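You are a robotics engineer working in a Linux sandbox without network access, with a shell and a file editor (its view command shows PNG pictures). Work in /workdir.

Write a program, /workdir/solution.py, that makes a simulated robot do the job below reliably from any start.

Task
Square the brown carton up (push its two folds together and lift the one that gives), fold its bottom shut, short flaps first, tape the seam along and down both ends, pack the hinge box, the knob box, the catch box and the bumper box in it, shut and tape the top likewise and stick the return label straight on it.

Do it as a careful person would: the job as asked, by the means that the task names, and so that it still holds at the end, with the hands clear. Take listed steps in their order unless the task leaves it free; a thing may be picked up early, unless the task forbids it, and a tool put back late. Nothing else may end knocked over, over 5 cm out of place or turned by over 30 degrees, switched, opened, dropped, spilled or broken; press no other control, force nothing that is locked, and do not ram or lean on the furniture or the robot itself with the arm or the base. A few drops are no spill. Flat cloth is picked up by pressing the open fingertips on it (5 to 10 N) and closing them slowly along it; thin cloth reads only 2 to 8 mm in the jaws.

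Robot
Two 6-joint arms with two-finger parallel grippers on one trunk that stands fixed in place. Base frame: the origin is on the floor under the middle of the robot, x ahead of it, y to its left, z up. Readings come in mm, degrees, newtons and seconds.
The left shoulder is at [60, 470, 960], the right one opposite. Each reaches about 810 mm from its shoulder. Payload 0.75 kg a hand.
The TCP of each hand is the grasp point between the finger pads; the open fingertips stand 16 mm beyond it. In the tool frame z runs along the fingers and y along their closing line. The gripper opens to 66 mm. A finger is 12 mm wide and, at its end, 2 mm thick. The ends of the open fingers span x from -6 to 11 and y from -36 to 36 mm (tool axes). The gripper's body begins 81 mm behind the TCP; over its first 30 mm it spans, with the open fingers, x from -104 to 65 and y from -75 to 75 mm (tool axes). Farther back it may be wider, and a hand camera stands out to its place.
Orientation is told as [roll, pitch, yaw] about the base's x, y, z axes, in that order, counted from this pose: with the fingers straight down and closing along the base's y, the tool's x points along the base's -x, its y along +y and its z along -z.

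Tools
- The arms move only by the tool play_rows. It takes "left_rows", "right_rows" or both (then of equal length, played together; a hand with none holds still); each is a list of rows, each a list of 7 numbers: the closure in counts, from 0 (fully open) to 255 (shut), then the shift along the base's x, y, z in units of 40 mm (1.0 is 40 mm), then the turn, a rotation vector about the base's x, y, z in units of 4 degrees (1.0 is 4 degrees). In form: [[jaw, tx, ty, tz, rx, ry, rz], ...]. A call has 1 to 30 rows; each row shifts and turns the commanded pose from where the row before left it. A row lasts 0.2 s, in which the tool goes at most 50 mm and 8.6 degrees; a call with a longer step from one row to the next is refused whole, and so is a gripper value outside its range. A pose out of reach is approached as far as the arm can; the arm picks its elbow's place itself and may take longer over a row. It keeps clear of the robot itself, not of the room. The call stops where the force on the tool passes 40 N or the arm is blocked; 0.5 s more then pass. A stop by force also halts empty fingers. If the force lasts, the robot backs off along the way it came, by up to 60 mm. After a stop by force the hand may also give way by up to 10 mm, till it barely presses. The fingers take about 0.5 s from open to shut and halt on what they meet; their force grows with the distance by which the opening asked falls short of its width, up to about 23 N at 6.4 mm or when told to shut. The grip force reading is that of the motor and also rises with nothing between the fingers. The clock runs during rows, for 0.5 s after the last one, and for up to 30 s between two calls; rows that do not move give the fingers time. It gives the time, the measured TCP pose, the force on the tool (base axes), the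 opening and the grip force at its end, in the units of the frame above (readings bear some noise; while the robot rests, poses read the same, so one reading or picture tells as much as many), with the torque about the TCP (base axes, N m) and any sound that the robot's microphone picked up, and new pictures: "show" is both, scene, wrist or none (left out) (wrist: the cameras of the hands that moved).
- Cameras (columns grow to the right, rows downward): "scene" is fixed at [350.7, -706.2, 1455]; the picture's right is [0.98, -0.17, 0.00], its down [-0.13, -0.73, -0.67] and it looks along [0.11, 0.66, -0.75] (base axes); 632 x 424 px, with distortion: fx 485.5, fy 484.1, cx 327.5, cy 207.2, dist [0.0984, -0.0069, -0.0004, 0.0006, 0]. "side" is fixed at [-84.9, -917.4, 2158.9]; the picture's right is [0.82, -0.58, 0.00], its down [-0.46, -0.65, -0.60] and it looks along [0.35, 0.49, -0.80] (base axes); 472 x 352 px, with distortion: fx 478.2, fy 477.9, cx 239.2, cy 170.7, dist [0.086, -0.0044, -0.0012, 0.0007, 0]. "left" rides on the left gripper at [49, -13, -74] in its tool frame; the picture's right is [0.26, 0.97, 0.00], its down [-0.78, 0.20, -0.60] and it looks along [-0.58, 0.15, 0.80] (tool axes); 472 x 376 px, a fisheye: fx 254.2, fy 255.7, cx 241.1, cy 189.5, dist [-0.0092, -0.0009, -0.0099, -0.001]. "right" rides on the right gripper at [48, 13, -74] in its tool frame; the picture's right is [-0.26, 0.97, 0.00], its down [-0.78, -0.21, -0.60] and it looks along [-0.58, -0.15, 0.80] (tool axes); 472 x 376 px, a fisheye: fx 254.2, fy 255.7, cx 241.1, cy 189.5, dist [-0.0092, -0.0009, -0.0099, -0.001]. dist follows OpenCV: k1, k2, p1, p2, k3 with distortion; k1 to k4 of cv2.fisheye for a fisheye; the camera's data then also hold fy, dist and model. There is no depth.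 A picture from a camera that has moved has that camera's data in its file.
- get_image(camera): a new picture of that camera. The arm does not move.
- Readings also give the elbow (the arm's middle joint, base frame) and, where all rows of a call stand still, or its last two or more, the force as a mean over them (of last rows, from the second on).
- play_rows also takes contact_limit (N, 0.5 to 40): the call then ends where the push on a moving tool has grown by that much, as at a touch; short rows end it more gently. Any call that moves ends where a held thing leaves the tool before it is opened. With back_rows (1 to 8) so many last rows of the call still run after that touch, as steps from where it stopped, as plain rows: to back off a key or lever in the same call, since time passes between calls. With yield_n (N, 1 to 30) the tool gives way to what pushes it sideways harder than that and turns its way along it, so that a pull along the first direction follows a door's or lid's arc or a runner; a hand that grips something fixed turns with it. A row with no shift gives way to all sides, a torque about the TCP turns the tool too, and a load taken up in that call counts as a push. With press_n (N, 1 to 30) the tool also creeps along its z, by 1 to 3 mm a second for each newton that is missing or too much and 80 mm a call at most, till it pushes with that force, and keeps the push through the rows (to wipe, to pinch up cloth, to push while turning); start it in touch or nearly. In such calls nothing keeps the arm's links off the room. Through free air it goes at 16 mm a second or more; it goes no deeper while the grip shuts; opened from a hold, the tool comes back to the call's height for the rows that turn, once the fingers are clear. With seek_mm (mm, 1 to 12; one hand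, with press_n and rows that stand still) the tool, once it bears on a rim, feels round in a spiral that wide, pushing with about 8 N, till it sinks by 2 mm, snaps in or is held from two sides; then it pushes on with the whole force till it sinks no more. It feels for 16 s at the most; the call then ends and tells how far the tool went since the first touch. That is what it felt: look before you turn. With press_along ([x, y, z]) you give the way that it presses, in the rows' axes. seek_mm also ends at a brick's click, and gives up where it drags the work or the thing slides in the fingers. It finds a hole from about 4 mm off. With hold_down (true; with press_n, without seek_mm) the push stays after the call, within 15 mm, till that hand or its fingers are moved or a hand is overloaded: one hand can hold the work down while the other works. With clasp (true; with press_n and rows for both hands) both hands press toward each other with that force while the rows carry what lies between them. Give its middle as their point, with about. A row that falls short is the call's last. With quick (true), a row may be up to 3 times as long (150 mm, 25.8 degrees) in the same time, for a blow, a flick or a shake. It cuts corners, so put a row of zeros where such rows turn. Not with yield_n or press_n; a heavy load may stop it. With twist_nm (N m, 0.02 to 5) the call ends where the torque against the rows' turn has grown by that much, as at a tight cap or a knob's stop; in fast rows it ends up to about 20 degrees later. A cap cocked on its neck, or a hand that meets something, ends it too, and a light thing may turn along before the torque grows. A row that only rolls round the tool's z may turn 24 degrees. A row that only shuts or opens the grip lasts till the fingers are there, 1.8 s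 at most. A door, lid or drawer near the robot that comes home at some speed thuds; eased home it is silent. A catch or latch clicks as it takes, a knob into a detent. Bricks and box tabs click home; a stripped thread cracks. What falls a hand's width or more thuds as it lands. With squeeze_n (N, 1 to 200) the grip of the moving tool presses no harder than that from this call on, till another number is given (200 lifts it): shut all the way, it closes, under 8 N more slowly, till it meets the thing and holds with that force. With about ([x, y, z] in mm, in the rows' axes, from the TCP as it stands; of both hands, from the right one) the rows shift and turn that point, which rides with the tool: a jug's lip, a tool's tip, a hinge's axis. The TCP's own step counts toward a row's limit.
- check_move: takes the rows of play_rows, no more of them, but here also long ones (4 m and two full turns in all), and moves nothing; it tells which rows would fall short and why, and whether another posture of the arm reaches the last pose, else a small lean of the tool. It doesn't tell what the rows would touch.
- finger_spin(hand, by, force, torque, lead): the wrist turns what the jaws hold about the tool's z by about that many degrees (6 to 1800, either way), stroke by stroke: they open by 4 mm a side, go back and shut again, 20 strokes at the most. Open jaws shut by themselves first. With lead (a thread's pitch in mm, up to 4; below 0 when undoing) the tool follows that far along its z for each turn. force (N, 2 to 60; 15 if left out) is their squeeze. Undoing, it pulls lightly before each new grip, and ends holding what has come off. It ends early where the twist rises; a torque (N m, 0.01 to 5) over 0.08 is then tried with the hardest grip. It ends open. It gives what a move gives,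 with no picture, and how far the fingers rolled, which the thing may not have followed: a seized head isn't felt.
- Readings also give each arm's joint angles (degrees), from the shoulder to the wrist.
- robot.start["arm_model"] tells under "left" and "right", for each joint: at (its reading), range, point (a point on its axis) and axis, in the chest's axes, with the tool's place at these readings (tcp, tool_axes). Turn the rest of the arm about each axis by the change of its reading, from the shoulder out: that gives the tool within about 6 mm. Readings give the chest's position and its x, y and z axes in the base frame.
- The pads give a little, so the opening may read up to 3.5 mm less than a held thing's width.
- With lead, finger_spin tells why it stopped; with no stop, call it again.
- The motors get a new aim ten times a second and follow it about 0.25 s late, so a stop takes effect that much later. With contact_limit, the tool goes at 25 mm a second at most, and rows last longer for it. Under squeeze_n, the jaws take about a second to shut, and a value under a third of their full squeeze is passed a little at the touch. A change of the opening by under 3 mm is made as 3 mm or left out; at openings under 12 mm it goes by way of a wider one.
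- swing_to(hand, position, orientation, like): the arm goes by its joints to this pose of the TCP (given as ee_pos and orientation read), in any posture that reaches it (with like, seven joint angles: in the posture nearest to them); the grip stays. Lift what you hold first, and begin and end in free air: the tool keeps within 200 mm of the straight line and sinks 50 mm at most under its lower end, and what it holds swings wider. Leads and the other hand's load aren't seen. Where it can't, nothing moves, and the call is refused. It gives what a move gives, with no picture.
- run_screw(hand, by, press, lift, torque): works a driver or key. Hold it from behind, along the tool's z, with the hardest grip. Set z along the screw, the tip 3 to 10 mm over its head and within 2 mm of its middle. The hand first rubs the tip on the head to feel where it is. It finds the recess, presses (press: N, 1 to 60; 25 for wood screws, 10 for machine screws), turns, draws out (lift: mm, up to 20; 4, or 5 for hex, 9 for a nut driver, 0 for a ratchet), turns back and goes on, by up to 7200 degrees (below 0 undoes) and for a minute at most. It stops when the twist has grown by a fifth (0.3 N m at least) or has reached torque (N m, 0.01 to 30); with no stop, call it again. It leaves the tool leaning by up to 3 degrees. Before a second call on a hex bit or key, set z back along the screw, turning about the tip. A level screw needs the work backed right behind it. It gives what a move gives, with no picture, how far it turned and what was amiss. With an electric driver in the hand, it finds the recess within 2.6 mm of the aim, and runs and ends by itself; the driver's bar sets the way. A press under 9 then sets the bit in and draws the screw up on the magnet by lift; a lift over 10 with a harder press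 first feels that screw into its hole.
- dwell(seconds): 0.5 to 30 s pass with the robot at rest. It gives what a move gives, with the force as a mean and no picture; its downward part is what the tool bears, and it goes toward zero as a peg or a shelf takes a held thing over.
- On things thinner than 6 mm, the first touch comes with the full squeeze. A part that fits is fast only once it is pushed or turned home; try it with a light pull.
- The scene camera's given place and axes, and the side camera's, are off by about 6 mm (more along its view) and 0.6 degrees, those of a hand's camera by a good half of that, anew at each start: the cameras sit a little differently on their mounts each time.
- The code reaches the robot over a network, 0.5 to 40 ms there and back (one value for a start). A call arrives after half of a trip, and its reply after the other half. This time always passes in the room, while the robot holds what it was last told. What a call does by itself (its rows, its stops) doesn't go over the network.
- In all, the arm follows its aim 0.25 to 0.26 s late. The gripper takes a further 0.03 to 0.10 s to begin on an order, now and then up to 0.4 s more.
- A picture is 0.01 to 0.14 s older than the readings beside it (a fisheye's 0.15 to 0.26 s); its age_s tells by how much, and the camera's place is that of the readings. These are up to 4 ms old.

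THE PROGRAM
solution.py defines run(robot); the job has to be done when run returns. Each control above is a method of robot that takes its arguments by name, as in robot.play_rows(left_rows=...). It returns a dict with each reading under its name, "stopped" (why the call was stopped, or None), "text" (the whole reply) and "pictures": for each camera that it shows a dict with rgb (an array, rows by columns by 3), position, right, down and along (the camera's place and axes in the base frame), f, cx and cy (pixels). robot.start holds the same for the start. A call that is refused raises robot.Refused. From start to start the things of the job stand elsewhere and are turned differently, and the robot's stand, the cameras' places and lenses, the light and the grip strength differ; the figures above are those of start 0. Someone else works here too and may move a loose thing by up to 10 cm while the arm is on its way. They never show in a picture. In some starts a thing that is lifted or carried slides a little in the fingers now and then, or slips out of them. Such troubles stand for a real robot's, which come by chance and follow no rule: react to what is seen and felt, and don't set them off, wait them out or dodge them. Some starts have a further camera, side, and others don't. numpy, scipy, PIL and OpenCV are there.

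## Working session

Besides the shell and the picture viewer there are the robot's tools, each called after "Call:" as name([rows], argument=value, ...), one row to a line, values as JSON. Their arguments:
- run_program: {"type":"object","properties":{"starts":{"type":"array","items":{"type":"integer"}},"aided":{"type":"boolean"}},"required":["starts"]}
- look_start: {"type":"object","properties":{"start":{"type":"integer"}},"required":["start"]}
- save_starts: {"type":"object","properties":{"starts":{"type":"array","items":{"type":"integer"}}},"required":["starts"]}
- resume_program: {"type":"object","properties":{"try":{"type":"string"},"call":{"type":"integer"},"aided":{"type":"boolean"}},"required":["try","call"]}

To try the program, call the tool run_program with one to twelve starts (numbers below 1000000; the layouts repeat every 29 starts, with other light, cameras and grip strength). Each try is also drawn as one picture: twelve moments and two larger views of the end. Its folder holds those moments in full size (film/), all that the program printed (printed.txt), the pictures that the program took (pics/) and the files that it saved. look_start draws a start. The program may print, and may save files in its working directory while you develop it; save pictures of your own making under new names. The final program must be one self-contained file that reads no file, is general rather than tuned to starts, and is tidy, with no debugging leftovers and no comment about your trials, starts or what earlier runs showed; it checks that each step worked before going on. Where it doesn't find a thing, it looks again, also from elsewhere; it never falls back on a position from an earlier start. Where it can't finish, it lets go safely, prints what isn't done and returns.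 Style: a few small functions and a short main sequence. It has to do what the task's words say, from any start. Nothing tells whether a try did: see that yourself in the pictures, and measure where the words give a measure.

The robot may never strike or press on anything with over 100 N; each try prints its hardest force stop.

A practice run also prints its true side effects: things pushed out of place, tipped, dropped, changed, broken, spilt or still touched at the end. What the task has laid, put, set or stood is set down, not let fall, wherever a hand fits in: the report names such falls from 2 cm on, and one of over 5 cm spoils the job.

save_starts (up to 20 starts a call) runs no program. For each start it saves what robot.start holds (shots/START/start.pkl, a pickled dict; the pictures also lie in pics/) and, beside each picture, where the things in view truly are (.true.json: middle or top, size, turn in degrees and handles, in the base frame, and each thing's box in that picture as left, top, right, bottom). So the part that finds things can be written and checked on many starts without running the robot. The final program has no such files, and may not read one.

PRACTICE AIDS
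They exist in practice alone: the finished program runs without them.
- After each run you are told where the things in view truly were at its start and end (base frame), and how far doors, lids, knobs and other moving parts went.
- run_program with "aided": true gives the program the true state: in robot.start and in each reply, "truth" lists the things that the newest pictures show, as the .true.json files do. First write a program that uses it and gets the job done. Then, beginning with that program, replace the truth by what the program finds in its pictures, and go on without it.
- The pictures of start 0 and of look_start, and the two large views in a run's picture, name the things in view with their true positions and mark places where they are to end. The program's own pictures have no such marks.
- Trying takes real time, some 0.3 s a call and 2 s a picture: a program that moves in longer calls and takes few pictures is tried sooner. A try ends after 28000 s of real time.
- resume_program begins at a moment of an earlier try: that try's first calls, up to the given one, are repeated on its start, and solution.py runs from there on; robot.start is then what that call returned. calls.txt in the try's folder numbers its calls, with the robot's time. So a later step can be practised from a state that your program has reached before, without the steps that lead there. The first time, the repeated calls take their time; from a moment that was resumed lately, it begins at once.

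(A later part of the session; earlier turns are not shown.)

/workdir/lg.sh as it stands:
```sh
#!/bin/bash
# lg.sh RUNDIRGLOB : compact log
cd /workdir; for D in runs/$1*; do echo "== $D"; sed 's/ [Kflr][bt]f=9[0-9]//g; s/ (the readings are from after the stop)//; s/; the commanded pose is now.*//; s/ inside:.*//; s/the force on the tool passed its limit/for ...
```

Call:
run_program(starts=[0,3,5,7,8,9], aided=true)

```text
start 0: the program ran to its end; ended at 1271 s after 679 calls; force stops 0; side effects: none; picture: runs/110_start0/film.png
truly, at the start (base frame, mm): brown carton middle [426.0, -142.0, 742.0], turned -74.0 degrees; hinge box middle [485.0, 105.0, 755.0], turned 172.0 degrees; brown carton inside top [384.0, -154.0, 818.0], turned -74.0 degrees; knob box middle [460.0, 200.0, 760.0], turned -112.0 degrees; catch box middle [572.0, -20.0, 754.0], turned 88.0 degrees; bumper box middle [546.0, 325.0, 752.0], turned -33.0 degrees; return label middle [665.0, 201.0, 815.0], turned -70.0 degrees; brown carton left bottom flap middle [335.0, -132.0, 748.0], turned to 0.0 degrees (shut 90.0, open 0.0); brown carton front bottom flap middle [341.0, -167.0, 742.0], turned to 0.0 degrees (shut 90.0, open 0.0); brown carton left wall middle [417.0, -108.0, 748.0], turned to 2.0 degrees (shut 90.0, open 0.0); brown carton left top flap middle [498.0, -84.0, 748.0], turned to 0.0 degrees (shut 90.0, open 0.0); label feeder middle [689.0, 210.0, 777.0], turned -70.0 degrees; brown carton front top flap middle [512.0, -117.0, 742.0], turned to 0.0 degrees (shut 90.0, open 0.0); brown carton back bottom flap middle [383.0, -310.0, 751.0], turned to 0.0 degrees (shut 90.0, open 0.0); brown carton back wall middle [468.0, -286.0, 751.0],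 turned to 178.0 degrees (shut 90.0, open 0.0); brown carton right bottom flap middle [396.0, -343.0, 744.0], turned to -0.0 degrees (shut 90.0, open 0.0)
truly, at the end (base frame, mm): brown carton middle [461.0, -24.0, 792.0], turned -48.0 degrees; knob box middle [423.0, -78.0, 779.0], turned -134.0 degrees; catch box middle [465.0, -103.0, 761.0], turned -128.0 degrees; return label middle [665.0, 201.0, 815.0], turned -70.0 degrees; brown carton back top flap middle [378.0, -105.0, 850.0], turned to 78.7 degrees (shut 90.0, open 0.0); brown carton right top flap middle [454.0, -132.0, 840.0], turned to 89.3 degrees (shut 90.0, open 0.0); brown carton back wall middle [350.0, -130.0, 792.0], turned to 91.5 degrees (shut 90.0, open 0.0); brown carton right wall middle [480.0, -160.0, 792.0], turned to 88.5 degrees (shut 90.0, open 0.0); blue tape gun middle [569.0, -480.0, 769.0], turned 30.0 degrees; brown carton left top flap middle [357.0, -22.0, 840.0], turned to 89.3 degrees (shut 90.0, open 0.0); brown carton left wall middle [331.0, 6.0, 792.0], turned to 88.5 degrees (shut 90.0, open 0.0); brown carton front top flap middle [434.0, -49.0, 850.0], turned to 79.5 degrees (shut 90.0, open 0.0); brown carton right bottom flap middle [454.0, -132.0, 745.0], turned to 89.7 degrees (shut 90.0, open 0.0); label feeder middle [689.0, 210.0, 777.0], turned -70.0 degrees
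truly, parts that move: brown carton left bottom flap turns from 90 (shut) to 0 (open) degrees: 0 at the start, 0 to 158.3 on the way, 89.9 at the end; brown carton front bottom flap turns from 90 (shut) to 0 (open) degrees: 0 at the start, -0.2 to 90.9 on the way, 90.2 at the end; brown carton left wall turns from 90 (shut) to 0 (open) degrees: 2 at the start, 2 to 135 on the way, 88.5 at the end; brown carton left top flap turns from 90 (shut) to 0 (open) degrees: 0 at the start, 0 to 143.7 on the way, 89.3 at the end; brown carton front top flap turns from 90 (shut) to 0 (open) degrees: 0 at the start, -85.4 to 90.3 on the way, 79.5 at the end; brown carton back bottom flap turns from 90 (shut) to 0 (open) degrees: 0 at the start, -9.5 to 90.9 on the way, 90 at the end; brown carton back wall turns from 90 (shut) to 0 (open) degrees: 178 at the start, 45 to 178 on the way, 91.5 at the end; brown carton right bottom flap turns from 90 (shut) to 0 (open) degrees: -0 at the start, -0 to 159.6 on the way, 89.7 at the end
Trying again: the tape broke.
Trying again: the tape broke.
Trying again: the tape broke.
Trying again: the tape broke.
Gave up because the tape broke. Not done: shut and tape the top, stick the label on.

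start 3: the program ran to its end; ended at 1554 s after 766 calls; force stops 0; side effects: none; picture: runs/110_start3/film.png
truly, at the start (base frame, mm): brown carton middle [450.0, -135.0, 742.0], turned -90.0 degrees; hinge box middle [304.0, 26.0, 755.0], turned 94.0 degrees; brown carton inside top [405.0, -135.0, 818.0], turned -90.0 degrees; knob box middle [441.0, 60.0, 760.0], turned -18.0 degrees; catch box middle [573.0, 20.0, 754.0], turned 36.0 degrees; bumper box middle [307.0, 229.0, 752.0], turned 110.0 degrees; return label middle [570.0, 155.0, 815.0], turned -90.0 degrees; brown carton back bottom flap middle [361.0, -285.0, 751.0], turned to 0.0 degrees (shut 90.0, open 0.0); brown carton front bottom flap middle [361.0, -135.0, 742.0], turned to 0.0 degrees (shut 90.0, open 0.0); brown carton back wall middle [450.0, -285.0, 751.0], turned to 178.0 degrees (shut 90.0, open 0.0); brown carton left bottom flap middle [365.0, -100.0, 748.0], turned to 0.0 degrees (shut 90.0, open 0.0); brown carton left wall middle [450.0, -100.0, 748.0], turned to 2.0 degrees (shut 90.0, open 0.0); brown carton back top flap middle [539.0, -285.0, 751.0], turned to 0.0 degrees (shut 90.0, open 0.0); brown carton front top flap middle [539.0, -135.0, 742.0], turned to 0.0 degrees (shut 90.0, open 0.0); brown carton left top flap middle [535.0, -100.0, 748.0], turned to 0.0 degrees (shut 90.0, open 0.0); label feeder middle [596.0, 155.0, 777.0], turned -90.0 degrees
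truly, at the end (base frame, mm): brown carton middle [474.0, 4.0, 792.0], turned -52.0 degrees; knob box middle [439.0, -52.0, 766.0], turned -142.0 degrees; catch box middle [491.0, -92.0, 762.0], turned 47.0 degrees; return label middle [570.0, 155.0, 815.0], turned -90.0 degrees; brown carton back top flap middle [360.0, -94.0, 883.0], turned to 3.5 degrees (shut 90.0, open 0.0); blue tape gun middle [478.0, -528.0, 769.0], turned 10.0 degrees; brown carton left top flap middle [372.0, 14.0, 840.0], turned to 89.7 degrees (shut 90.0, open 0.0); brown carton left wall middle [346.0, 42.0, 793.0], turned to 87.4 degrees (shut 90.0, open 0.0); brown carton right top flap middle [460.0, -104.0, 840.0], turned to 90.0 degrees (shut 90.0, open 0.0); brown carton back wall middle [357.0, -96.0, 794.0], turned to 92.6 degrees (shut 90.0, open 0.0); brown carton right wall middle [485.0, -134.0, 793.0], turned to 87.4 degrees (shut 90.0, open 0.0); brown carton front top flap middle [451.0, -14.0, 867.0], turned to 52.6 degrees (shut 90.0, open 0.0); label feeder middle [596.0, 155.0, 777.0], turned -90.0 degrees; brown carton right bottom flap middle [460.0, -105.0, 746.0], turned to 89.7 degrees (shut 90.0, open 0.0); brown carton back bottom flap middle [387.0, -72.0, 743.0], turned to 89.3 degrees (shut 90.0, open 0.0)
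truly, parts that move: brown carton back bottom flap turns from 90 (shut) to 0 (open) degrees: 0 at the start, -10.8 to 90.7 on the way, 89.3 at the end; brown carton front bottom flap turns from 90 (shut) to 0 (open) degrees: 0 at the start, -1.3 to 90.7 on the way, 90.2 at the end; brown carton back wall turns from 90 (shut) to 0 (open) degrees: 178 at the start, 47.8 to 178 on the way, 92.6 at the end; brown carton left bottom flap turns from 90 (shut) to 0 (open) degrees: 0 at the start, 0 to 160.2 on the way, 89.9 at the end; brown carton left wall turns from 90 (shut) to 0 (open) degrees: 2 at the start, 2 to 132.2 on the way, 87.4 at the end; brown carton back top flap turns from 90 (shut) to 0 (open) degrees: 0 at the start, -1.3 to 3.6 on the way, 3.5 at the end; brown carton front top flap turns from 90 (shut) to 0 (open) degrees: 0 at the start, -91.7 to 90.3 on the way, 52.6 at the end; brown carton left top flap turns from 90 (shut) to 0 (open) degrees: 0 at the start, 0 to 147.7 on the way, 89.7 at the end
Trying again: the flaps do not stay folded.
Trying again: the flaps do not stay folded.
Gave up because the flaps do not stay folded. Not done: shut and tape the top, stick the label on.

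start 5: the program ran to its end; ended at 356 s after 196 calls; force stops 0; side effects: none; picture: runs/110_start5/film.png
truly, at the start (base frame, mm): brown carton middle [434.0, -287.0, 742.0], turned -83.0 degrees; hinge box middle [326.0, -13.0, 755.0], turned 159.0 degrees; brown carton inside top [390.0, -292.0, 818.0], turned -83.0 degrees; knob box middle [405.0, 160.0, 760.0], turned 106.0 degrees; catch box middle [443.0, -32.0, 754.0], turned 75.0 degrees; bumper box middle [586.0, -101.0, 752.0], turned 124.0 degrees; return label middle [535.0, 50.0, 815.0], turned -90.0 degrees; brown carton left wall middle [430.0, -252.0, 748.0], turned to 2.0 degrees (shut 90.0, open 0.0); brown carton back wall middle [452.0, -435.0, 751.0], turned to 178.0 degrees (shut 90.0, open 0.0); brown carton front bottom flap middle [346.0, -297.0, 742.0], turned to 0.0 degrees (shut 90.0, open 0.0); brown carton left bottom flap middle [346.0, -261.0, 748.0], turned to 0.0 degrees (shut 90.0, open 0.0); brown carton back bottom flap middle [363.0, -446.0, 751.0], turned to 0.0 degrees (shut 90.0, open 0.0); label feeder middle [561.0, 50.0, 777.0], turned -90.0 degrees; brown carton left top flap middle [515.0, -242.0, 748.0], turned to 0.0 degrees (shut 90.0, open 0.0); brown carton front top flap middle [522.0, -276.0, 742.0], turned to 0.0 degrees (shut 90.0, open 0.0); brown carton back top flap middle [540.0, -425.0, 751.0], turned to 0.0 degrees (shut 90.0, open 0.0)
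truly, at the end (base frame, mm): brown carton middle [308.0, -123.0, 866.0], turned -49.0 degrees; hinge box middle [401.0, 238.0, 755.0], turned -90.0 degrees; brown carton inside top [366.0, -73.0, 911.0], turned -49.0 degrees; knob box middle [308.0, 249.0, 760.0], turned -90.0 degrees; catch box middle [487.0, 247.0, 754.0], turned -90.0 degrees; bumper box middle [305.0, 174.0, 752.0], turned -91.0 degrees; return label middle [536.0, 50.0, 815.0], turned -90.0 degrees; brown carton right bottom flap middle [446.0, -166.0, 951.0], turned to 0.7 degrees (shut 90.0, open 0.0); brown carton front bottom flap middle [308.0, -123.0, 955.0], turned to 0.1 degrees (shut 90.0, open 0.0); brown carton right wall middle [447.0, -166.0, 866.0], turned to 80.8 degrees (shut 90.0, open 0.0); brown carton left bottom flap middle [300.0, 2.0, 951.0], turned to 0.9 degrees (shut 90.0, open 0.0); brown carton right top flap middle [447.0, -166.0, 782.0], turned to -0.0 degrees (shut 90.0, open 0.0); brown carton left wall middle [300.0, 2.0, 866.0], turned to 80.8 degrees (shut 90.0, open 0.0); brown carton front top flap middle [308.0, -123.0, 778.0], turned to 0.5 degrees (shut 90.0, open 0.0); brown carton back bottom flap middle [438.0, -41.0, 955.0], turned to 0.2 degrees (shut 90.0, open 0.0); brown carton back wall middle [438.0, -41.0, 866.0], turned to 99.2 degrees (shut 90.0, open 0.0)
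truly, parts that move: brown carton left wall turns from 90 (shut) to 0 (open) degrees: 2 at the start, 2 to 130.1 on the way, 80.8 at the end; brown carton back wall turns from 90 (shut) to 0 (open) degrees: 178 at the start, 49.9 to 178 on the way, 99.2 at the end; brown carton front bottom flap turns from 90 (shut) to 0 (open) degrees: 0 at the start, -0.1 to 1.2 on the way, 0.1 at the end; brown carton left bottom flap turns from 90 (shut) to 0 (open) degrees: 0 at the start, 0 to 4.9 on the way, 0.9 at the end; brown carton back bottom flap turns from 90 (shut) to 0 (open) degrees: 0 at the start, -11.6 to 12.1 on the way, 0.2 at the end; brown carton left top flap turns from 90 (shut) to 0 (open) degrees: 0 at the start, 0 to 0 on the way, 0 at the end; brown carton front top flap turns from 90 (shut) to 0 (open) degrees: 0 at the start, 0 to 0.5 on the way, 0.5 at the end; brown carton back top flap turns from 90 (shut) to 0 (open) degrees: 0 at the start, 0 to 2.6 on the way, 1.2 at the end
Trying again: the carton is not seen standing.
Trying again: the carton is not seen standing.
Gave up because the carton is not seen standing. Not done: stand it bottom up, shut and tape the bottom, turn it over, pack the boxes, shut and tape the top, stick the label on.

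start 7: the program ran to its end; ended at 466 s after 258 calls; force stops 0; side effects: none; picture: runs/110_start7/film.png
truly, at the start (base frame, mm): hinge box middle [379.0, 216.0, 755.0], turned -174.0 degrees; brown carton inside top [354.0, -181.0, 818.0], turned -93.0 degrees; knob box middle [398.0, 9.0, 760.0], turned -101.0 degrees; catch box middle [492.0, 56.0, 754.0], turned -119.0 degrees; bumper box middle [324.0, 121.0, 752.0], turned 67.0 degrees; return label middle [618.0, 77.0, 815.0], turned -91.0 degrees; brown carton left bottom flap middle [316.0, -144.0, 748.0], turned to 0.0 degrees (shut 90.0, open 0.0); brown carton front bottom flap middle [310.0, -179.0, 742.0], turned to 0.0 degrees (shut 90.0, open 0.0); brown carton left wall middle [401.0, -148.0, 748.0], turned to 2.0 degrees (shut 90.0, open 0.0); brown carton back bottom flap middle [303.0, -329.0, 751.0], turned to 0.0 degrees (shut 90.0, open 0.0); brown carton left top flap middle [486.0, -153.0, 748.0], turned to 0.0 degrees (shut 90.0, open 0.0); brown carton back wall middle [391.0, -333.0, 751.0], turned to 178.0 degrees (shut 90.0, open 0.0); brown carton front top flap middle [488.0, -188.0, 742.0], turned to 0.0 degrees (shut 90.0, open 0.0); brown carton right bottom flap middle [305.0, -364.0, 744.0], turned to -0.0 degrees (shut 90.0, open 0.0); brown carton right wall middle [390.0, -368.0, 744.0], turned to 2.0 degrees (shut 90.0, open 0.0); brown carton back top flap middle [480.0, -338.0, 751.0], turned to 0.0 degrees (shut 90.0, open 0.0)
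truly, at the end (base frame, mm): brown carton middle [325.0, -131.0, 866.0], turned -47.0 degrees; hinge box middle [379.0, 216.0, 755.0], turned -174.0 degrees; brown carton inside top [382.0, -78.0, 911.0], turned -47.0 degrees; knob box middle [478.0, 266.0, 760.0], turned -90.0 degrees; catch box middle [566.0, 268.0, 754.0], turned 90.0 degrees; bumper box middle [312.0, 298.0, 752.0], turned -90.0 degrees; return label middle [618.0, 77.0, 815.0], turned -91.0 degrees; blue tape gun middle [402.0, -331.0, 767.0], turned 6.0 degrees; brown carton right bottom flap middle [435.0, -134.0, 909.0], turned to 96.1 degrees (shut 90.0, open 0.0); brown carton right wall middle [460.0, -163.0, 866.0], turned to 87.4 degrees (shut 90.0, open 0.0); brown carton front bottom flap middle [353.0, -105.0, 917.0], turned to 90.3 degrees (shut 90.0, open 0.0); brown carton left wall middle [308.0, 1.0, 866.0], turned to 87.4 degrees (shut 90.0, open 0.0); brown carton left bottom flap middle [332.0, -28.0, 909.0], turned to 96.6 degrees (shut 90.0, open 0.0); brown carton right top flap middle [460.0, -163.0, 782.0], turned to -0.0 degrees (shut 90.0, open 0.0); brown carton back bottom flap middle [414.0, -57.0, 917.0], turned to 90.5 degrees (shut 90.0, open 0.0); brown carton front top flap middle [326.0, -130.0, 778.0], turned to 1.0 degrees (shut 90.0, open 0.0)
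truly, parts that move: brown carton left bottom flap turns from 90 (shut) to 0 (open) degrees: 0 at the start, 0 to 159.3 on the way, 96.6 at the end; brown carton front bottom flap turns from 90 (shut) to 0 (open) degrees: 0 at the start, -1.5 to 90.7 on the way, 90.3 at the end; brown carton left wall turns from 90 (shut) to 0 (open) degrees: 2 at the start, 2 to 135 on the way, 87.4 at the end; brown carton back bottom flap turns from 90 (shut) to 0 (open) degrees: 0 at the start, -11.5 to 90.6 on the way, 90.5 at the end; brown carton left top flap turns from 90 (shut) to 0 (open) degrees: 0 at the start, 0 to 0 on the way, -0 at the end; brown carton back wall turns from 90 (shut) to 0 (open) degrees: 178 at the start, 45 to 178 on the way, 92.6 at the end; brown carton front top flap turns from 90 (shut) to 0 (open) degrees: 0 at the start, -0.1 to 6 on the way, 1 at the end; brown carton right bottom flap turns from 90 (shut) to 0 (open) degrees: -0 at the start, -0 to 158.5 on the way, 96.1 at the end
Trying again: a move was stopped: out of reach.
Trying again: a move was stopped: stopped in row 7 (right hand): the held thing left the tool; the commanded pose is now the measured one.
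Gave up because a thing is no longer to be found. Not done: shut and tape the bottom, turn it over, pack the boxes, shut and tape the top, stick the label on.

start 8: the program ran to its end; ended at 104 s after 50 calls; force stops 3, the hardest at 52 N; side effects: none; picture: runs/110_start8/film.png
truly, at the start (base frame, mm): brown carton middle [374.0, -151.0, 742.0], turned -65.0 degrees; hinge box middle [313.0, 222.0, 755.0], turned -168.0 degrees; brown carton inside top [334.0, -169.0, 818.0], turned -65.0 degrees; knob box middle [487.0, 284.0, 760.0], turned -27.0 degrees; catch box middle [561.0, -43.0, 754.0], turned 134.0 degrees; bumper box middle [510.0, 140.0, 752.0], turned -95.0 degrees; return label middle [633.0, 124.0, 815.0], turned -98.0 degrees; brown carton left wall middle [360.0, -119.0, 748.0], turned to 2.0 degrees (shut 90.0, open 0.0); brown carton left bottom flap middle [283.0, -154.0, 748.0], turned to 0.0 degrees (shut 90.0, open 0.0); brown carton front bottom flap middle [294.0, -188.0, 742.0], turned to 0.0 degrees (shut 90.0, open 0.0); brown carton left top flap middle [437.0, -84.0, 748.0], turned to 0.0 degrees (shut 90.0, open 0.0); brown carton front top flap middle [455.0, -114.0, 742.0], turned to 0.0 degrees (shut 90.0, open 0.0); brown carton back wall middle [437.0, -287.0, 751.0], turned to 178.0 degrees (shut 90.0, open 0.0); brown carton back bottom flap middle [356.0, -324.0, 751.0], turned to 0.0 degrees (shut 90.0, open 0.0); brown carton back top flap middle [518.0, -250.0, 751.0], turned to 0.0 degrees (shut 90.0, open 0.0); brown carton right wall middle [451.0, -319.0, 744.0], turned to 2.0 degrees (shut 90.0, open 0.0)
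truly, at the end (base frame, mm): hinge box middle [313.0, 222.0, 755.0], turned -168.0 degrees; brown carton inside top [334.0, -169.0, 818.0], turned -65.0 degrees; knob box middle [487.0, 284.0, 760.0], turned -27.0 degrees; catch box middle [561.0, -43.0, 754.0], turned 134.0 degrees; bumper box middle [538.0, 79.0, 752.0], turned -89.0 degrees; return label middle [634.0, 123.0, 815.0], turned -97.0 degrees; brown carton back bottom flap middle [356.0, -324.0, 751.0], turned to 0.0 degrees (shut 90.0, open 0.0); brown carton right bottom flap middle [374.0, -354.0, 744.0], turned to -0.0 degrees (shut 90.0, open 0.0); brown carton back wall middle [437.0, -287.0, 751.0], turned to 178.0 degrees (shut 90.0, open 0.0); brown carton right wall middle [451.0, -319.0, 744.0], turned to 2.0 degrees (shut 90.0, open 0.0); brown carton front bottom flap middle [294.0, -188.0, 742.0], turned to 0.0 degrees (shut 90.0, open 0.0); brown carton right top flap middle [529.0, -284.0, 744.0], turned to -0.0 degrees (shut 90.0, open 0.0); brown carton back top flap middle [518.0, -250.0, 751.0], turned to 0.0 degrees (shut 90.0, open 0.0); brown carton left bottom flap middle [283.0, -154.0, 748.0], turned to 0.0 degrees (shut 90.0, open 0.0); blue tape gun middle [552.0, -515.0, 769.0], turned 21.0 degrees; brown carton left wall middle [360.0, -119.0, 748.0], turned to 2.0 degrees (shut 90.0, open 0.0)
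truly, parts that move: brown carton left wall turns from 90 (shut) to 0 (open) degrees: 2 at the start, 2 to 2 on the way, 2 at the end; brown carton left bottom flap turns from 90 (shut) to 0 (open) degrees: 0 at the start, 0 to 0 on the way, 0 at the end; brown carton front bottom flap turns from 90 (shut) to 0 (open) degrees: 0 at the start, 0 to 0 on the way, 0 at the end; brown carton left top flap turns from 90 (shut) to 0 (open) degrees: 0 at the start, 0 to 0 on the way, 0 at the end; brown carton front top flap turns from 90 (shut) to 0 (open) degrees: 0 at the start, 0 to 0 on the way, 0 at the end; brown carton back wall turns from 90 (shut) to 0 (open) degrees: 178 at the start, 178 to 178 on the way, 178 at the end; brown carton back bottom flap turns from 90 (shut) to 0 (open) degrees: 0 at the start, 0 to 0 on the way, 0 at the end; brown carton back top flap turns from 90 (shut) to 0 (open) degrees: 0 at the start, 0 to 0 on the way, 0 at the end
Trying again: a move was stopped: stopped in row 6 (left hand): the force on the tool passed its limit at 40 N (the readings are from after the stop); the commanded pose is now the measured one.
Trying again: a move was stopped: stopped in row 2 (left hand): the force on the tool passed its limit at 40 N (the readings are from after the stop); the commanded pose is now the measured one.
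Gave up because a move was stopped: stopped in row 3 (left hand): the force on the tool passed its limit at 52 N (the readings are from after the stop); the commanded pose is now the measured one. Not done: clear the work place, square the carton, stand it bottom up, shut and tape the bottom, turn it over, pack the boxes, shut and tape the top, stick the label on.

start 9: the program ran to its end; ended at 909 s after 472 calls; force stops 3, the hardest at 47 N; side effects: return knob was dropped, not set down; knob box was let fall 21 cm into its place; picture: runs/110_start9/film.png
truly, at the start (base frame, mm): hinge box middle [611.0, -68.0, 755.0], turned 145.0 degrees; brown carton inside top [405.0, -253.0, 818.0], turned -114.0 degrees; knob box middle [355.0, -51.0, 760.0], turned -116.0 degrees; catch box middle [462.0, 58.0, 754.0], turned 1.0 degrees; bumper box middle [452.0, -29.0, 752.0], turned 103.0 degrees; return label middle [623.0, 65.0, 815.0], turned -73.0 degrees; brown carton back bottom flap middle [303.0, -372.0, 751.0], turned to 0.0 degrees (shut 90.0, open 0.0); brown carton front bottom flap middle [364.0, -235.0, 742.0], turned to 0.0 degrees (shut 90.0, open 0.0); brown carton right bottom flap middle [293.0, -405.0, 744.0], turned to -0.0 degrees (shut 90.0, open 0.0); brown carton back wall middle [385.0, -408.0, 751.0], turned to 178.0 degrees (shut 90.0, open 0.0); brown carton left bottom flap middle [382.0, -204.0, 748.0], turned to 0.0 degrees (shut 90.0, open 0.0); brown carton right wall middle [370.0, -440.0, 744.0], turned to 2.0 degrees (shut 90.0, open 0.0); brown carton left wall middle [460.0, -239.0, 748.0], turned to 2.0 degrees (shut 90.0, open 0.0); brown carton back top flap middle [466.0, -444.0, 751.0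], turned to 0.0 degrees (shut 90.0, open 0.0); brown carton right top flap middle [448.0, -474.0, 744.0], turned to -0.0 degrees (shut 90.0, open 0.0); brown carton front top flap middle [526.0, -307.0, 742.0], turned to 0.0 degrees (shut 90.0, open 0.0)
truly, at the end (base frame, mm): brown carton middle [464.0, -14.0, 792.0], turned -57.0 degrees; knob box middle [410.0, -100.0, 773.0], turned 54.0 degrees; catch box middle [468.0, -103.0, 761.0], turned 44.0 degrees; return label middle [623.0, 65.0, 815.0], turned -73.0 degrees; brown carton back top flap middle [339.0, -102.0, 881.0], turned to 0.4 degrees (shut 90.0, open 0.0); brown carton right top flap middle [441.0, -122.0, 850.0], turned to 73.0 degrees (shut 90.0, open 0.0); brown carton left top flap middle [363.0, 5.0, 841.0], turned to 87.9 degrees (shut 90.0, open 0.0); brown carton right wall middle [462.0, -152.0, 792.0], turned to 87.4 degrees (shut 90.0, open 0.0); brown carton left wall middle [341.0, 36.0, 792.0], turned to 87.4 degrees (shut 90.0, open 0.0); brown carton back wall middle [338.0, -102.0, 792.0], turned to 92.6 degrees (shut 90.0, open 0.0); brown carton front top flap middle [463.0, -15.0, 881.0], turned to 2.8 degrees (shut 90.0, open 0.0); brown carton right bottom flap middle [440.0, -121.0, 745.0], turned to 89.7 degrees (shut 90.0, open 0.0); blue tape gun middle [514.0, -679.0, 769.0], turned 13.0 degrees
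truly, parts that move: brown carton back bottom flap turns from 90 (shut) to 0 (open) degrees: 0 at the start, -11.8 to 90.7 on the way, 90 at the end; brown carton front bottom flap turns from 90 (shut) to 0 (open) degrees: 0 at the start, -1.4 to 90.7 on the way, 90 at the end; brown carton right bottom flap turns from 90 (shut) to 0 (open) degrees: -0 at the start, -0.1 to 160.2 on the way, 89.7 at the end; brown carton back wall turns from 90 (shut) to 0 (open) degrees: 178 at the start, 50.3 to 178 on the way, 92.6 at the end; brown carton left bottom flap turns from 90 (shut) to 0 (open) degrees: 0 at the start, 0 to 160.8 on the way, 89.8 at the end; brown carton right wall turns from 90 (shut) to 0 (open) degrees: 2 at the start, 2 to 129.7 on the way, 87.4 at the end; brown carton left wall turns from 90 (shut) to 0 (open) degrees: 2 at the start, 2 to 129.7 on the way, 87.4 at the end; brown carton back top flap turns from 90 (shut) to 0 (open) degrees: 0 at the start, -2.1 to 1.4 on the way, 0.4 at the end
Trying again: a move was stopped: stopped in row 15 (right hand): the force on the tool passed its limit at 44 N (the readings are from after the stop); the commanded pose is now the measured one.
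Trying again: a move was stopped: stopped in row 16 (right hand): the force on the tool passed its limit at 47 N (the readings are from after the stop); the commanded pose is now the measured one.
Gave up because a move was stopped: stopped in row 16 (right hand): the force on the tool passed its limit at 47 N (the readings are from after the stop); the commanded pose is now the measured one. Not done: shut and tape the top, stick the label on.
```

```bash
cd /workdir; cat > tp.sh <<'E'
#!/bin/bash
# compact taping log
for D in runs/$1*; do echo "== $D"; grep ' rd \|snap\|FAILED lay\|tape \|STOP' $D/log.txt | grep -v "^Try\|^Gave\|^\[\|^==\|leave_carton\|'heard'" | sed 's/ #[0-9]* tr/ tr/; s/ p-\?[0-9]* s-\?[0-9]* y-\?[0-9]* h [-0-9,]* g [-0-9,]*//; s/ F [-0-9,]*//; s/rip/r/g; s/snap/S/g; s/^ *//' | cut -c1-${W:-70} | awk '{printf "%s | ", $0} /^(tape|FAILED)/{print ""; print ""}'; done
E
chmod +x tp.sh; ./tp.sh 110_start0 | head -9
```

```text
== runs/110_start0
-126,-48,-12,6 r rd -80,5,-17 tr -125,3,-35 a51 w25 | -126,-34,-12,8  rd -72,5,0 tr -125,0,-21 a51 w26 | -126,-24,-12,8 r rd -70,6,12 tr -126,-1,-10 a52 w27 | -124,14,-5,0  rd -114,1,26 tr -118,17,22 a46 w22 | -100,23,2  rd -99,0,33 tr -96,6,37 a46 w22 | -101,13,2  rd -100,-1,23 tr -100,5,25 a46 w22 | -100,15,5,1,9 r rd -95,-4,11 tr -92,2,14 a46 w22 | -74,15,6,1,10  rd -61,-5,12 tr -59,1,13 a46 w22 | 90,15,10,1,10 Sr rd 117,-7,8 tr 120,-2,9 a46 w22 | FAILED lay_tape the tape broke | 

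-126,-48,-12,6 r rd -81,4,-19 tr -125,4,-37 a51 w25 | -126,-34,-12,8  rd -73,5,-1 tr -126,2,-22 a52 w26 | -126,-23,-12,8 r rd -70,7,14 tr -125,3,-9 a52 w27 | -124,14,-5,0  rd -116,0,26 tr -119,13,22 a48 w22 | -100,23,2  rd -100,-0,34 tr -96,7,37 a48 w22 | -100,12,2  rd -99,-1,22 tr -99,5,25 a48 w22 | -100,15,5,1,9 r rd -96,-3,11 tr -93,2,13 a48 w22 | -74,15,6,1,10  rd -61,-5,11 tr -57,1,13 a48 w22 | 90,15,10,1,10 Sr rd 117,-10,8 tr 120,-8,9 a48 w22 | FAILED lay_tape the tape broke | 

-126,-48,-12,6 r rd -78,5,-17 tr -125,5,-36 a51 w26 | -126,-34,-12,8  rd -71,4,-0 tr -125,-0,-22 a52 w26 | -126,-23,-12,8 r rd -70,6,11 tr -127,-1,-12 a53 w27 | -124,14,-5,0  rd -114,-2,21 tr -118,11,17 a47 w22 | -100,23,2  rd -100,-2,32 tr -97,9,35 a47 w22 | -100,14,2  rd -100,-3,22 tr -99,5,24 a48 w22 | -100,15,5,1,9 r rd -96,-5,11 tr -96,4,13 a47 w22 | -74,15,6,1,10 r rd -62,-6,11 tr -60,3,14 a47 w22 | 90,15,10,1,10 rrr rd 117,-8,8 tr 119,-4,9 a47 w22 | 144,-8,50  rd 142,-1,7 tr 146,7,2 a47 w22 | 138,-17,72  rd 137,-1,-1 tr 136,-1,-2 a47 w22 | 139,-29,72  rd 136,-2,-11 tr 133,-1,-11 a47 w22 | 141,-35,72  rd 139,-1,-16 tr 138,1,-17 a46 w22 | 126,-32,72,-7 r rd 111,-5,7 tr 128,-14,-35 a50 w26 | 126,-58,72,-7,1 r rd 110,-7,-25 tr 128,-17,-67 a50 w26 | 142,-52,72  rd 140,-0,-31 tr 160,-10,-72 a51 w26 | tape 90,94,94,96,68,71,71,72,71,71,67 | 87,85,88,87 | 29,30,32,32 | 

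-126,-48,-12,6 rSr rd -81,5,-25 tr -125,1,-44 a51 w25 | -126,-34,-12,8 r rd -73,6,-10 tr -125,-3,-32 a52 w27 | -126,-13,-12,8  rd -71,6,13 tr -126,-4,-10 a52 w27 | -124,14,-5,0  rd -116,-0,18 tr -118,8,14 a47 w22 | -100,23,2  rd -99,1,27 tr -96,3,29 a47 w22 | -100,15,5,1,9 Sr rd -96,-1,11 tr -92,-1,14 a47 w22 | FAILED lay_tape the tape broke | 
```

```bash
cd /workdir; ./tp.sh 110_start3;  ./tp.sh 110_start9 | head -2; ./tp.sh 110_start7; W=170 ./lg.sh 110_start7 | grep -v ' rd \|held' | sed -n '/fold_long/,$p' | head -24
```

```text
== runs/110_start3
-126,-48,-12,6 r rd -81,3,-16 tr -125,1,-35 a47 w24 | -126,-34,-12,8  rd -75,4,0 tr -127,-3,-23 a48 w25 | -126,-26,-12,8 r rd -73,3,10 tr -126,-3,-14 a48 w26 | -124,14,-5,0  rd -114,2,27 tr -125,6,21 a45 w22 | -100,23,2  rd -97,0,34 tr -98,3,34 a45 w22 | -103,12,2  rd -102,-1,24 tr -103,3,24 a45 w22 | -100,15,5,1,9 r rd -93,-5,14 tr -93,-2,14 a45 w22 | -74,15,6,1,10 r rd -61,-4,14 tr -60,-1,14 a45 w22 | 90,15,10,1,10 rr rd 117,-5,13 tr 119,-5,12 a45 w22 | 144,-8,50  rd 143,-1,12 tr 148,0,3 a45 w22 | 138,-17,72  rd 140,1,3 tr 139,-1,-1 a45 w22 | 136,-29,72  rd 136,-1,-6 tr 136,-2,-11 a45 w22 | 138,-40,72  rd 136,-1,-17 tr 135,-3,-21 a45 w22 | 126,-32,72,-7 r rd 117,-2,10 tr 126,1,-20 a44 w23 | 126,-58,72,-7,1 r rd 117,-5,-18 tr 126,-2,-47 a44 w23 | 142,-52,72  rd 143,2,-27 tr 154,3,-54 a44 w23 | tape 46,43,43,49,55,66,74,77,80,81,81 | 87,84,83,83 | 32,34,36,36 | 

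== runs/110_start9
-126,-48,-12,6 r rd -90,2,-22 tr -126,6,-38 a46 w24 | -126,-34,-12,8  rd -83,1,-5 tr -126,2,-24 a47 w25 | -126,-22,-12,8 r rd -81,3,9 tr -124,2,-11 a47 w25 | -124,14,-5,0  rd -115,-0,23 tr -123,13,18 a44 w22 | -100,23,2  rd -101,0,33 tr -100,9,32 a44 w22 | -99,13,2  rd -101,-2,22 tr -101,6,21 a43 w22 | -100,15,5,1,9 r rd -96,-4,14 tr -95,2,13 a44 w22 | -74,15,6,1,10 r rd -60,-4,14 tr -58,3,13 a43 w22 | 90,15,10,1,10 rrr rd 116,-4,12 tr 119,2,10 a44 w22 | 144,-8,50  rd 143,0,8 tr 145,8,3 a43 w22 | 138,-17,72  rd 138,-1,-2 tr 134,2,-2 a43 w22 | 138,-29,72  rd 135,-2,-10 tr 131,-0,-9 a44 w22 | 141,-36,72  rd 136,-1,-14 tr 133,2,-14 a43 w22 | 126,-32,72,-7 r rd 119,-5,4 tr 126,1,-18 a42 w23 | 126,-58,72,-7,1 r rd 119,-5,-23 tr 125,1,-44 a42 w23 | 142,-52,72  rd 140,-0,-30 tr 148,6,-50 a42 w23 | tape 64,66,68,68,69,69,70,70,72,60,33 | 86,86,87,86 | 32,34,35,38 | 
== runs/110_start7
-126,-48,-12,6 r rd -88,4,-22 tr -125,7,-37 a47 w24 | -126,-34,-12,8  rd -81,3,-5 tr -125,5,-24 a47 w25 | -126,-22,-12,8 r rd -78,5,9 tr -125,3,-11 a48 w25 | -124,14,-5,0  rd -114,-1,22 tr -122,13,16 a43 w22 | -100,23,2  rd -99,0,31 tr -97,9,32 a43 w22 | -101,15,2  rd -99,-2,24 tr -96,8,26 a43 w22 | -100,15,5,1,9 r rd -94,-4,12 tr -93,4,14 a43 w22 | -74,15,6,1,10 r rd -61,-3,13 tr -59,5,14 a44 w22 | 90,15,10,1,10 rrr rd 115,-5,10 tr 120,3,9 a43 w22 | 144,-8,50  rd 145,2,5 tr 150,10,-1 a43 w22 | 138,-17,72  rd 139,2,-3 tr 137,8,-5 a43 w22 | 137,-29,72  rd 136,0,-9 tr 133,7,-10 a43 w22 | 138,-37,72  rd 136,-0,-16 tr 133,6,-18 a43 w22 | 126,-32,72,-7 r rd 119,-4,2 tr 125,4,-20 a43 w23 | 126,-58,72,-7,1 r rd 119,-3,-26 tr 126,5,-49 a42 w23 | 142,-52,72  rd 143,1,-33 tr 151,7,-55 a43 w23 | #213 STOP ['hang_gun:3', 'tape:6'] stopped in row 7 (right hand): the  | [fold_long_flaps] #126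 t=262  Kbf=53 fbf=53 ftf=2 lw=87 carton:325,-131,866 y-47 t90
[take_gun] #138 t=283  Kbf=53 fbf=53 lw=87 carton:325,-131,866 y-47 t90
[lay_tape] #187 t=349  lw=87 carton:325,-130,866 y-47 t90
  #188 leave_carton:4 {'heard': 'snap'}
  #193 !! hands (99, 0) slack (-2, 'r', 1)
  #194 !! hands (99, 0) slack (-8, 'r', 1)
  #194 put_gun:5 {'right hand out of reach, approached as far as the arm can': "row 6 (row 6: the arm can't take that pose from this posture; short by 5.0 mm and 1.0 degr
  REACH ['put_gun:5', 'tape:19'] [41.6, 38.0, 0.0, 59.7, 48.7, 61.2, -78.0] [-13.4, 11.4, 0.0, 113.2, -25.9, -1.4, 22.2]
  #196 put_gun:7 {'right hand out of reach, approached as far as the arm can': "row 1 (row 1: the arm can't take that pose from this posture; short by 42.0 mm and 1.0 deg
  REACH ['put_gun:7', 'tape:19'] [41.6, 38.0, 0.0, 59.7, 48.7, 61.2, -78.0] [-13.3, 11.4, 0.0, 113.3, -26.0, -0.7, 23.2]
  FAILED put_gun a move was stopped: out of reach
[put_gun] #196 t=374  lw=87 carton:325,-131,866 y-47 t90
Trying again: a move was stopped: out of reach.
  #198 !! hands (99, 0) slack (-10, 'r', 0)
  #199 !! hands (99, 0) slack (-11, 'r', 0)
  #200 !! hands (99, 0) slack (-10, 'r', 0)
  #200 park:3 {'right hand out of reach, approached as far as the arm can': "row 2 (row 2: the arm can't take that pose from this posture; short by 14.0 mm and 4.0 degree
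  REACH ['park:3', 'withdraw:13'] [38.9, 30.6, 0.0, 66.9, 45.5, 62.7, -73.4] [-13.3, 6.4, 0.0, 117.3, -27.7, -0.4, 25.1]
  #201 !! hands (99, 0) slack (0, 'r', 0)
[take_gun] #212 t=403  lw=87 carton:325,-131,866 y-47 t90
  #213 hang_gun:3 {'heard': 'thud'}
  #225_28 gun  None err False 0.00/0 
  #239_29 gun  None err False 0.25/67 
  #253_30 gun  None err False 0.23/57 
```

```bash
cd /workdir; wc -l s/*.py; cat mk.sh; cat e/full.py; ls runs | tail -20
```

```text
  188 s/1geo.py
  235 s/2see.py
  136 s/3rig.py
  100 s/4job.py
  143 s/5boxes.py
  103 s/6carton.py
  193 s/7flaps.py
   92 s/8pack.py
  202 s/8tape.py
   63 s/8xlabel.py
   81 s/9run.py
 1536 total
#!/bin/bash
# mk.sh e/X.py [try call]   (try: 068 or 068_start6)
cd /workdir; cat s/[0-9]*.py d/dev.py d/hooks.py "$1" > solution.py
if [ -n "$2" ]; then echo "RESUME = '$(base64 -w0 $(ls runs/$2*/ck_$3.bin | head -1))'" >> solution.py; fi
python3 -m py_compile solution.py
def run(robot):
    job, steps = begin(robot), list(STEPS)[FIRST:]
    try:
        while steps:
            say('==', list(STEPS).index(steps[0]), steps[0]); mark(job, 'step')
            STEPS[steps[0]](job)
            del steps[0]
        job.park(*job.hands); mark(job, 'done')
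        print("The carton is packed, taped and labelled.")
    except Failed as trouble:
        withdraw(job)
        print(f"Gave up because {trouble}. Not done: {', '.join(steps)}.")
FIRST = 0; GUN[0] = 1; cv2.setNumThreads(1)
101_start0
101_start1
101_start2
101_start3
101_start4
101_start5
102_start2
103_start2
104_start2
105_start0
106_start0
107_start0
108_start0
109_start0
110_start0
110_start3
110_start5
110_start7
110_start8
110_start9
```

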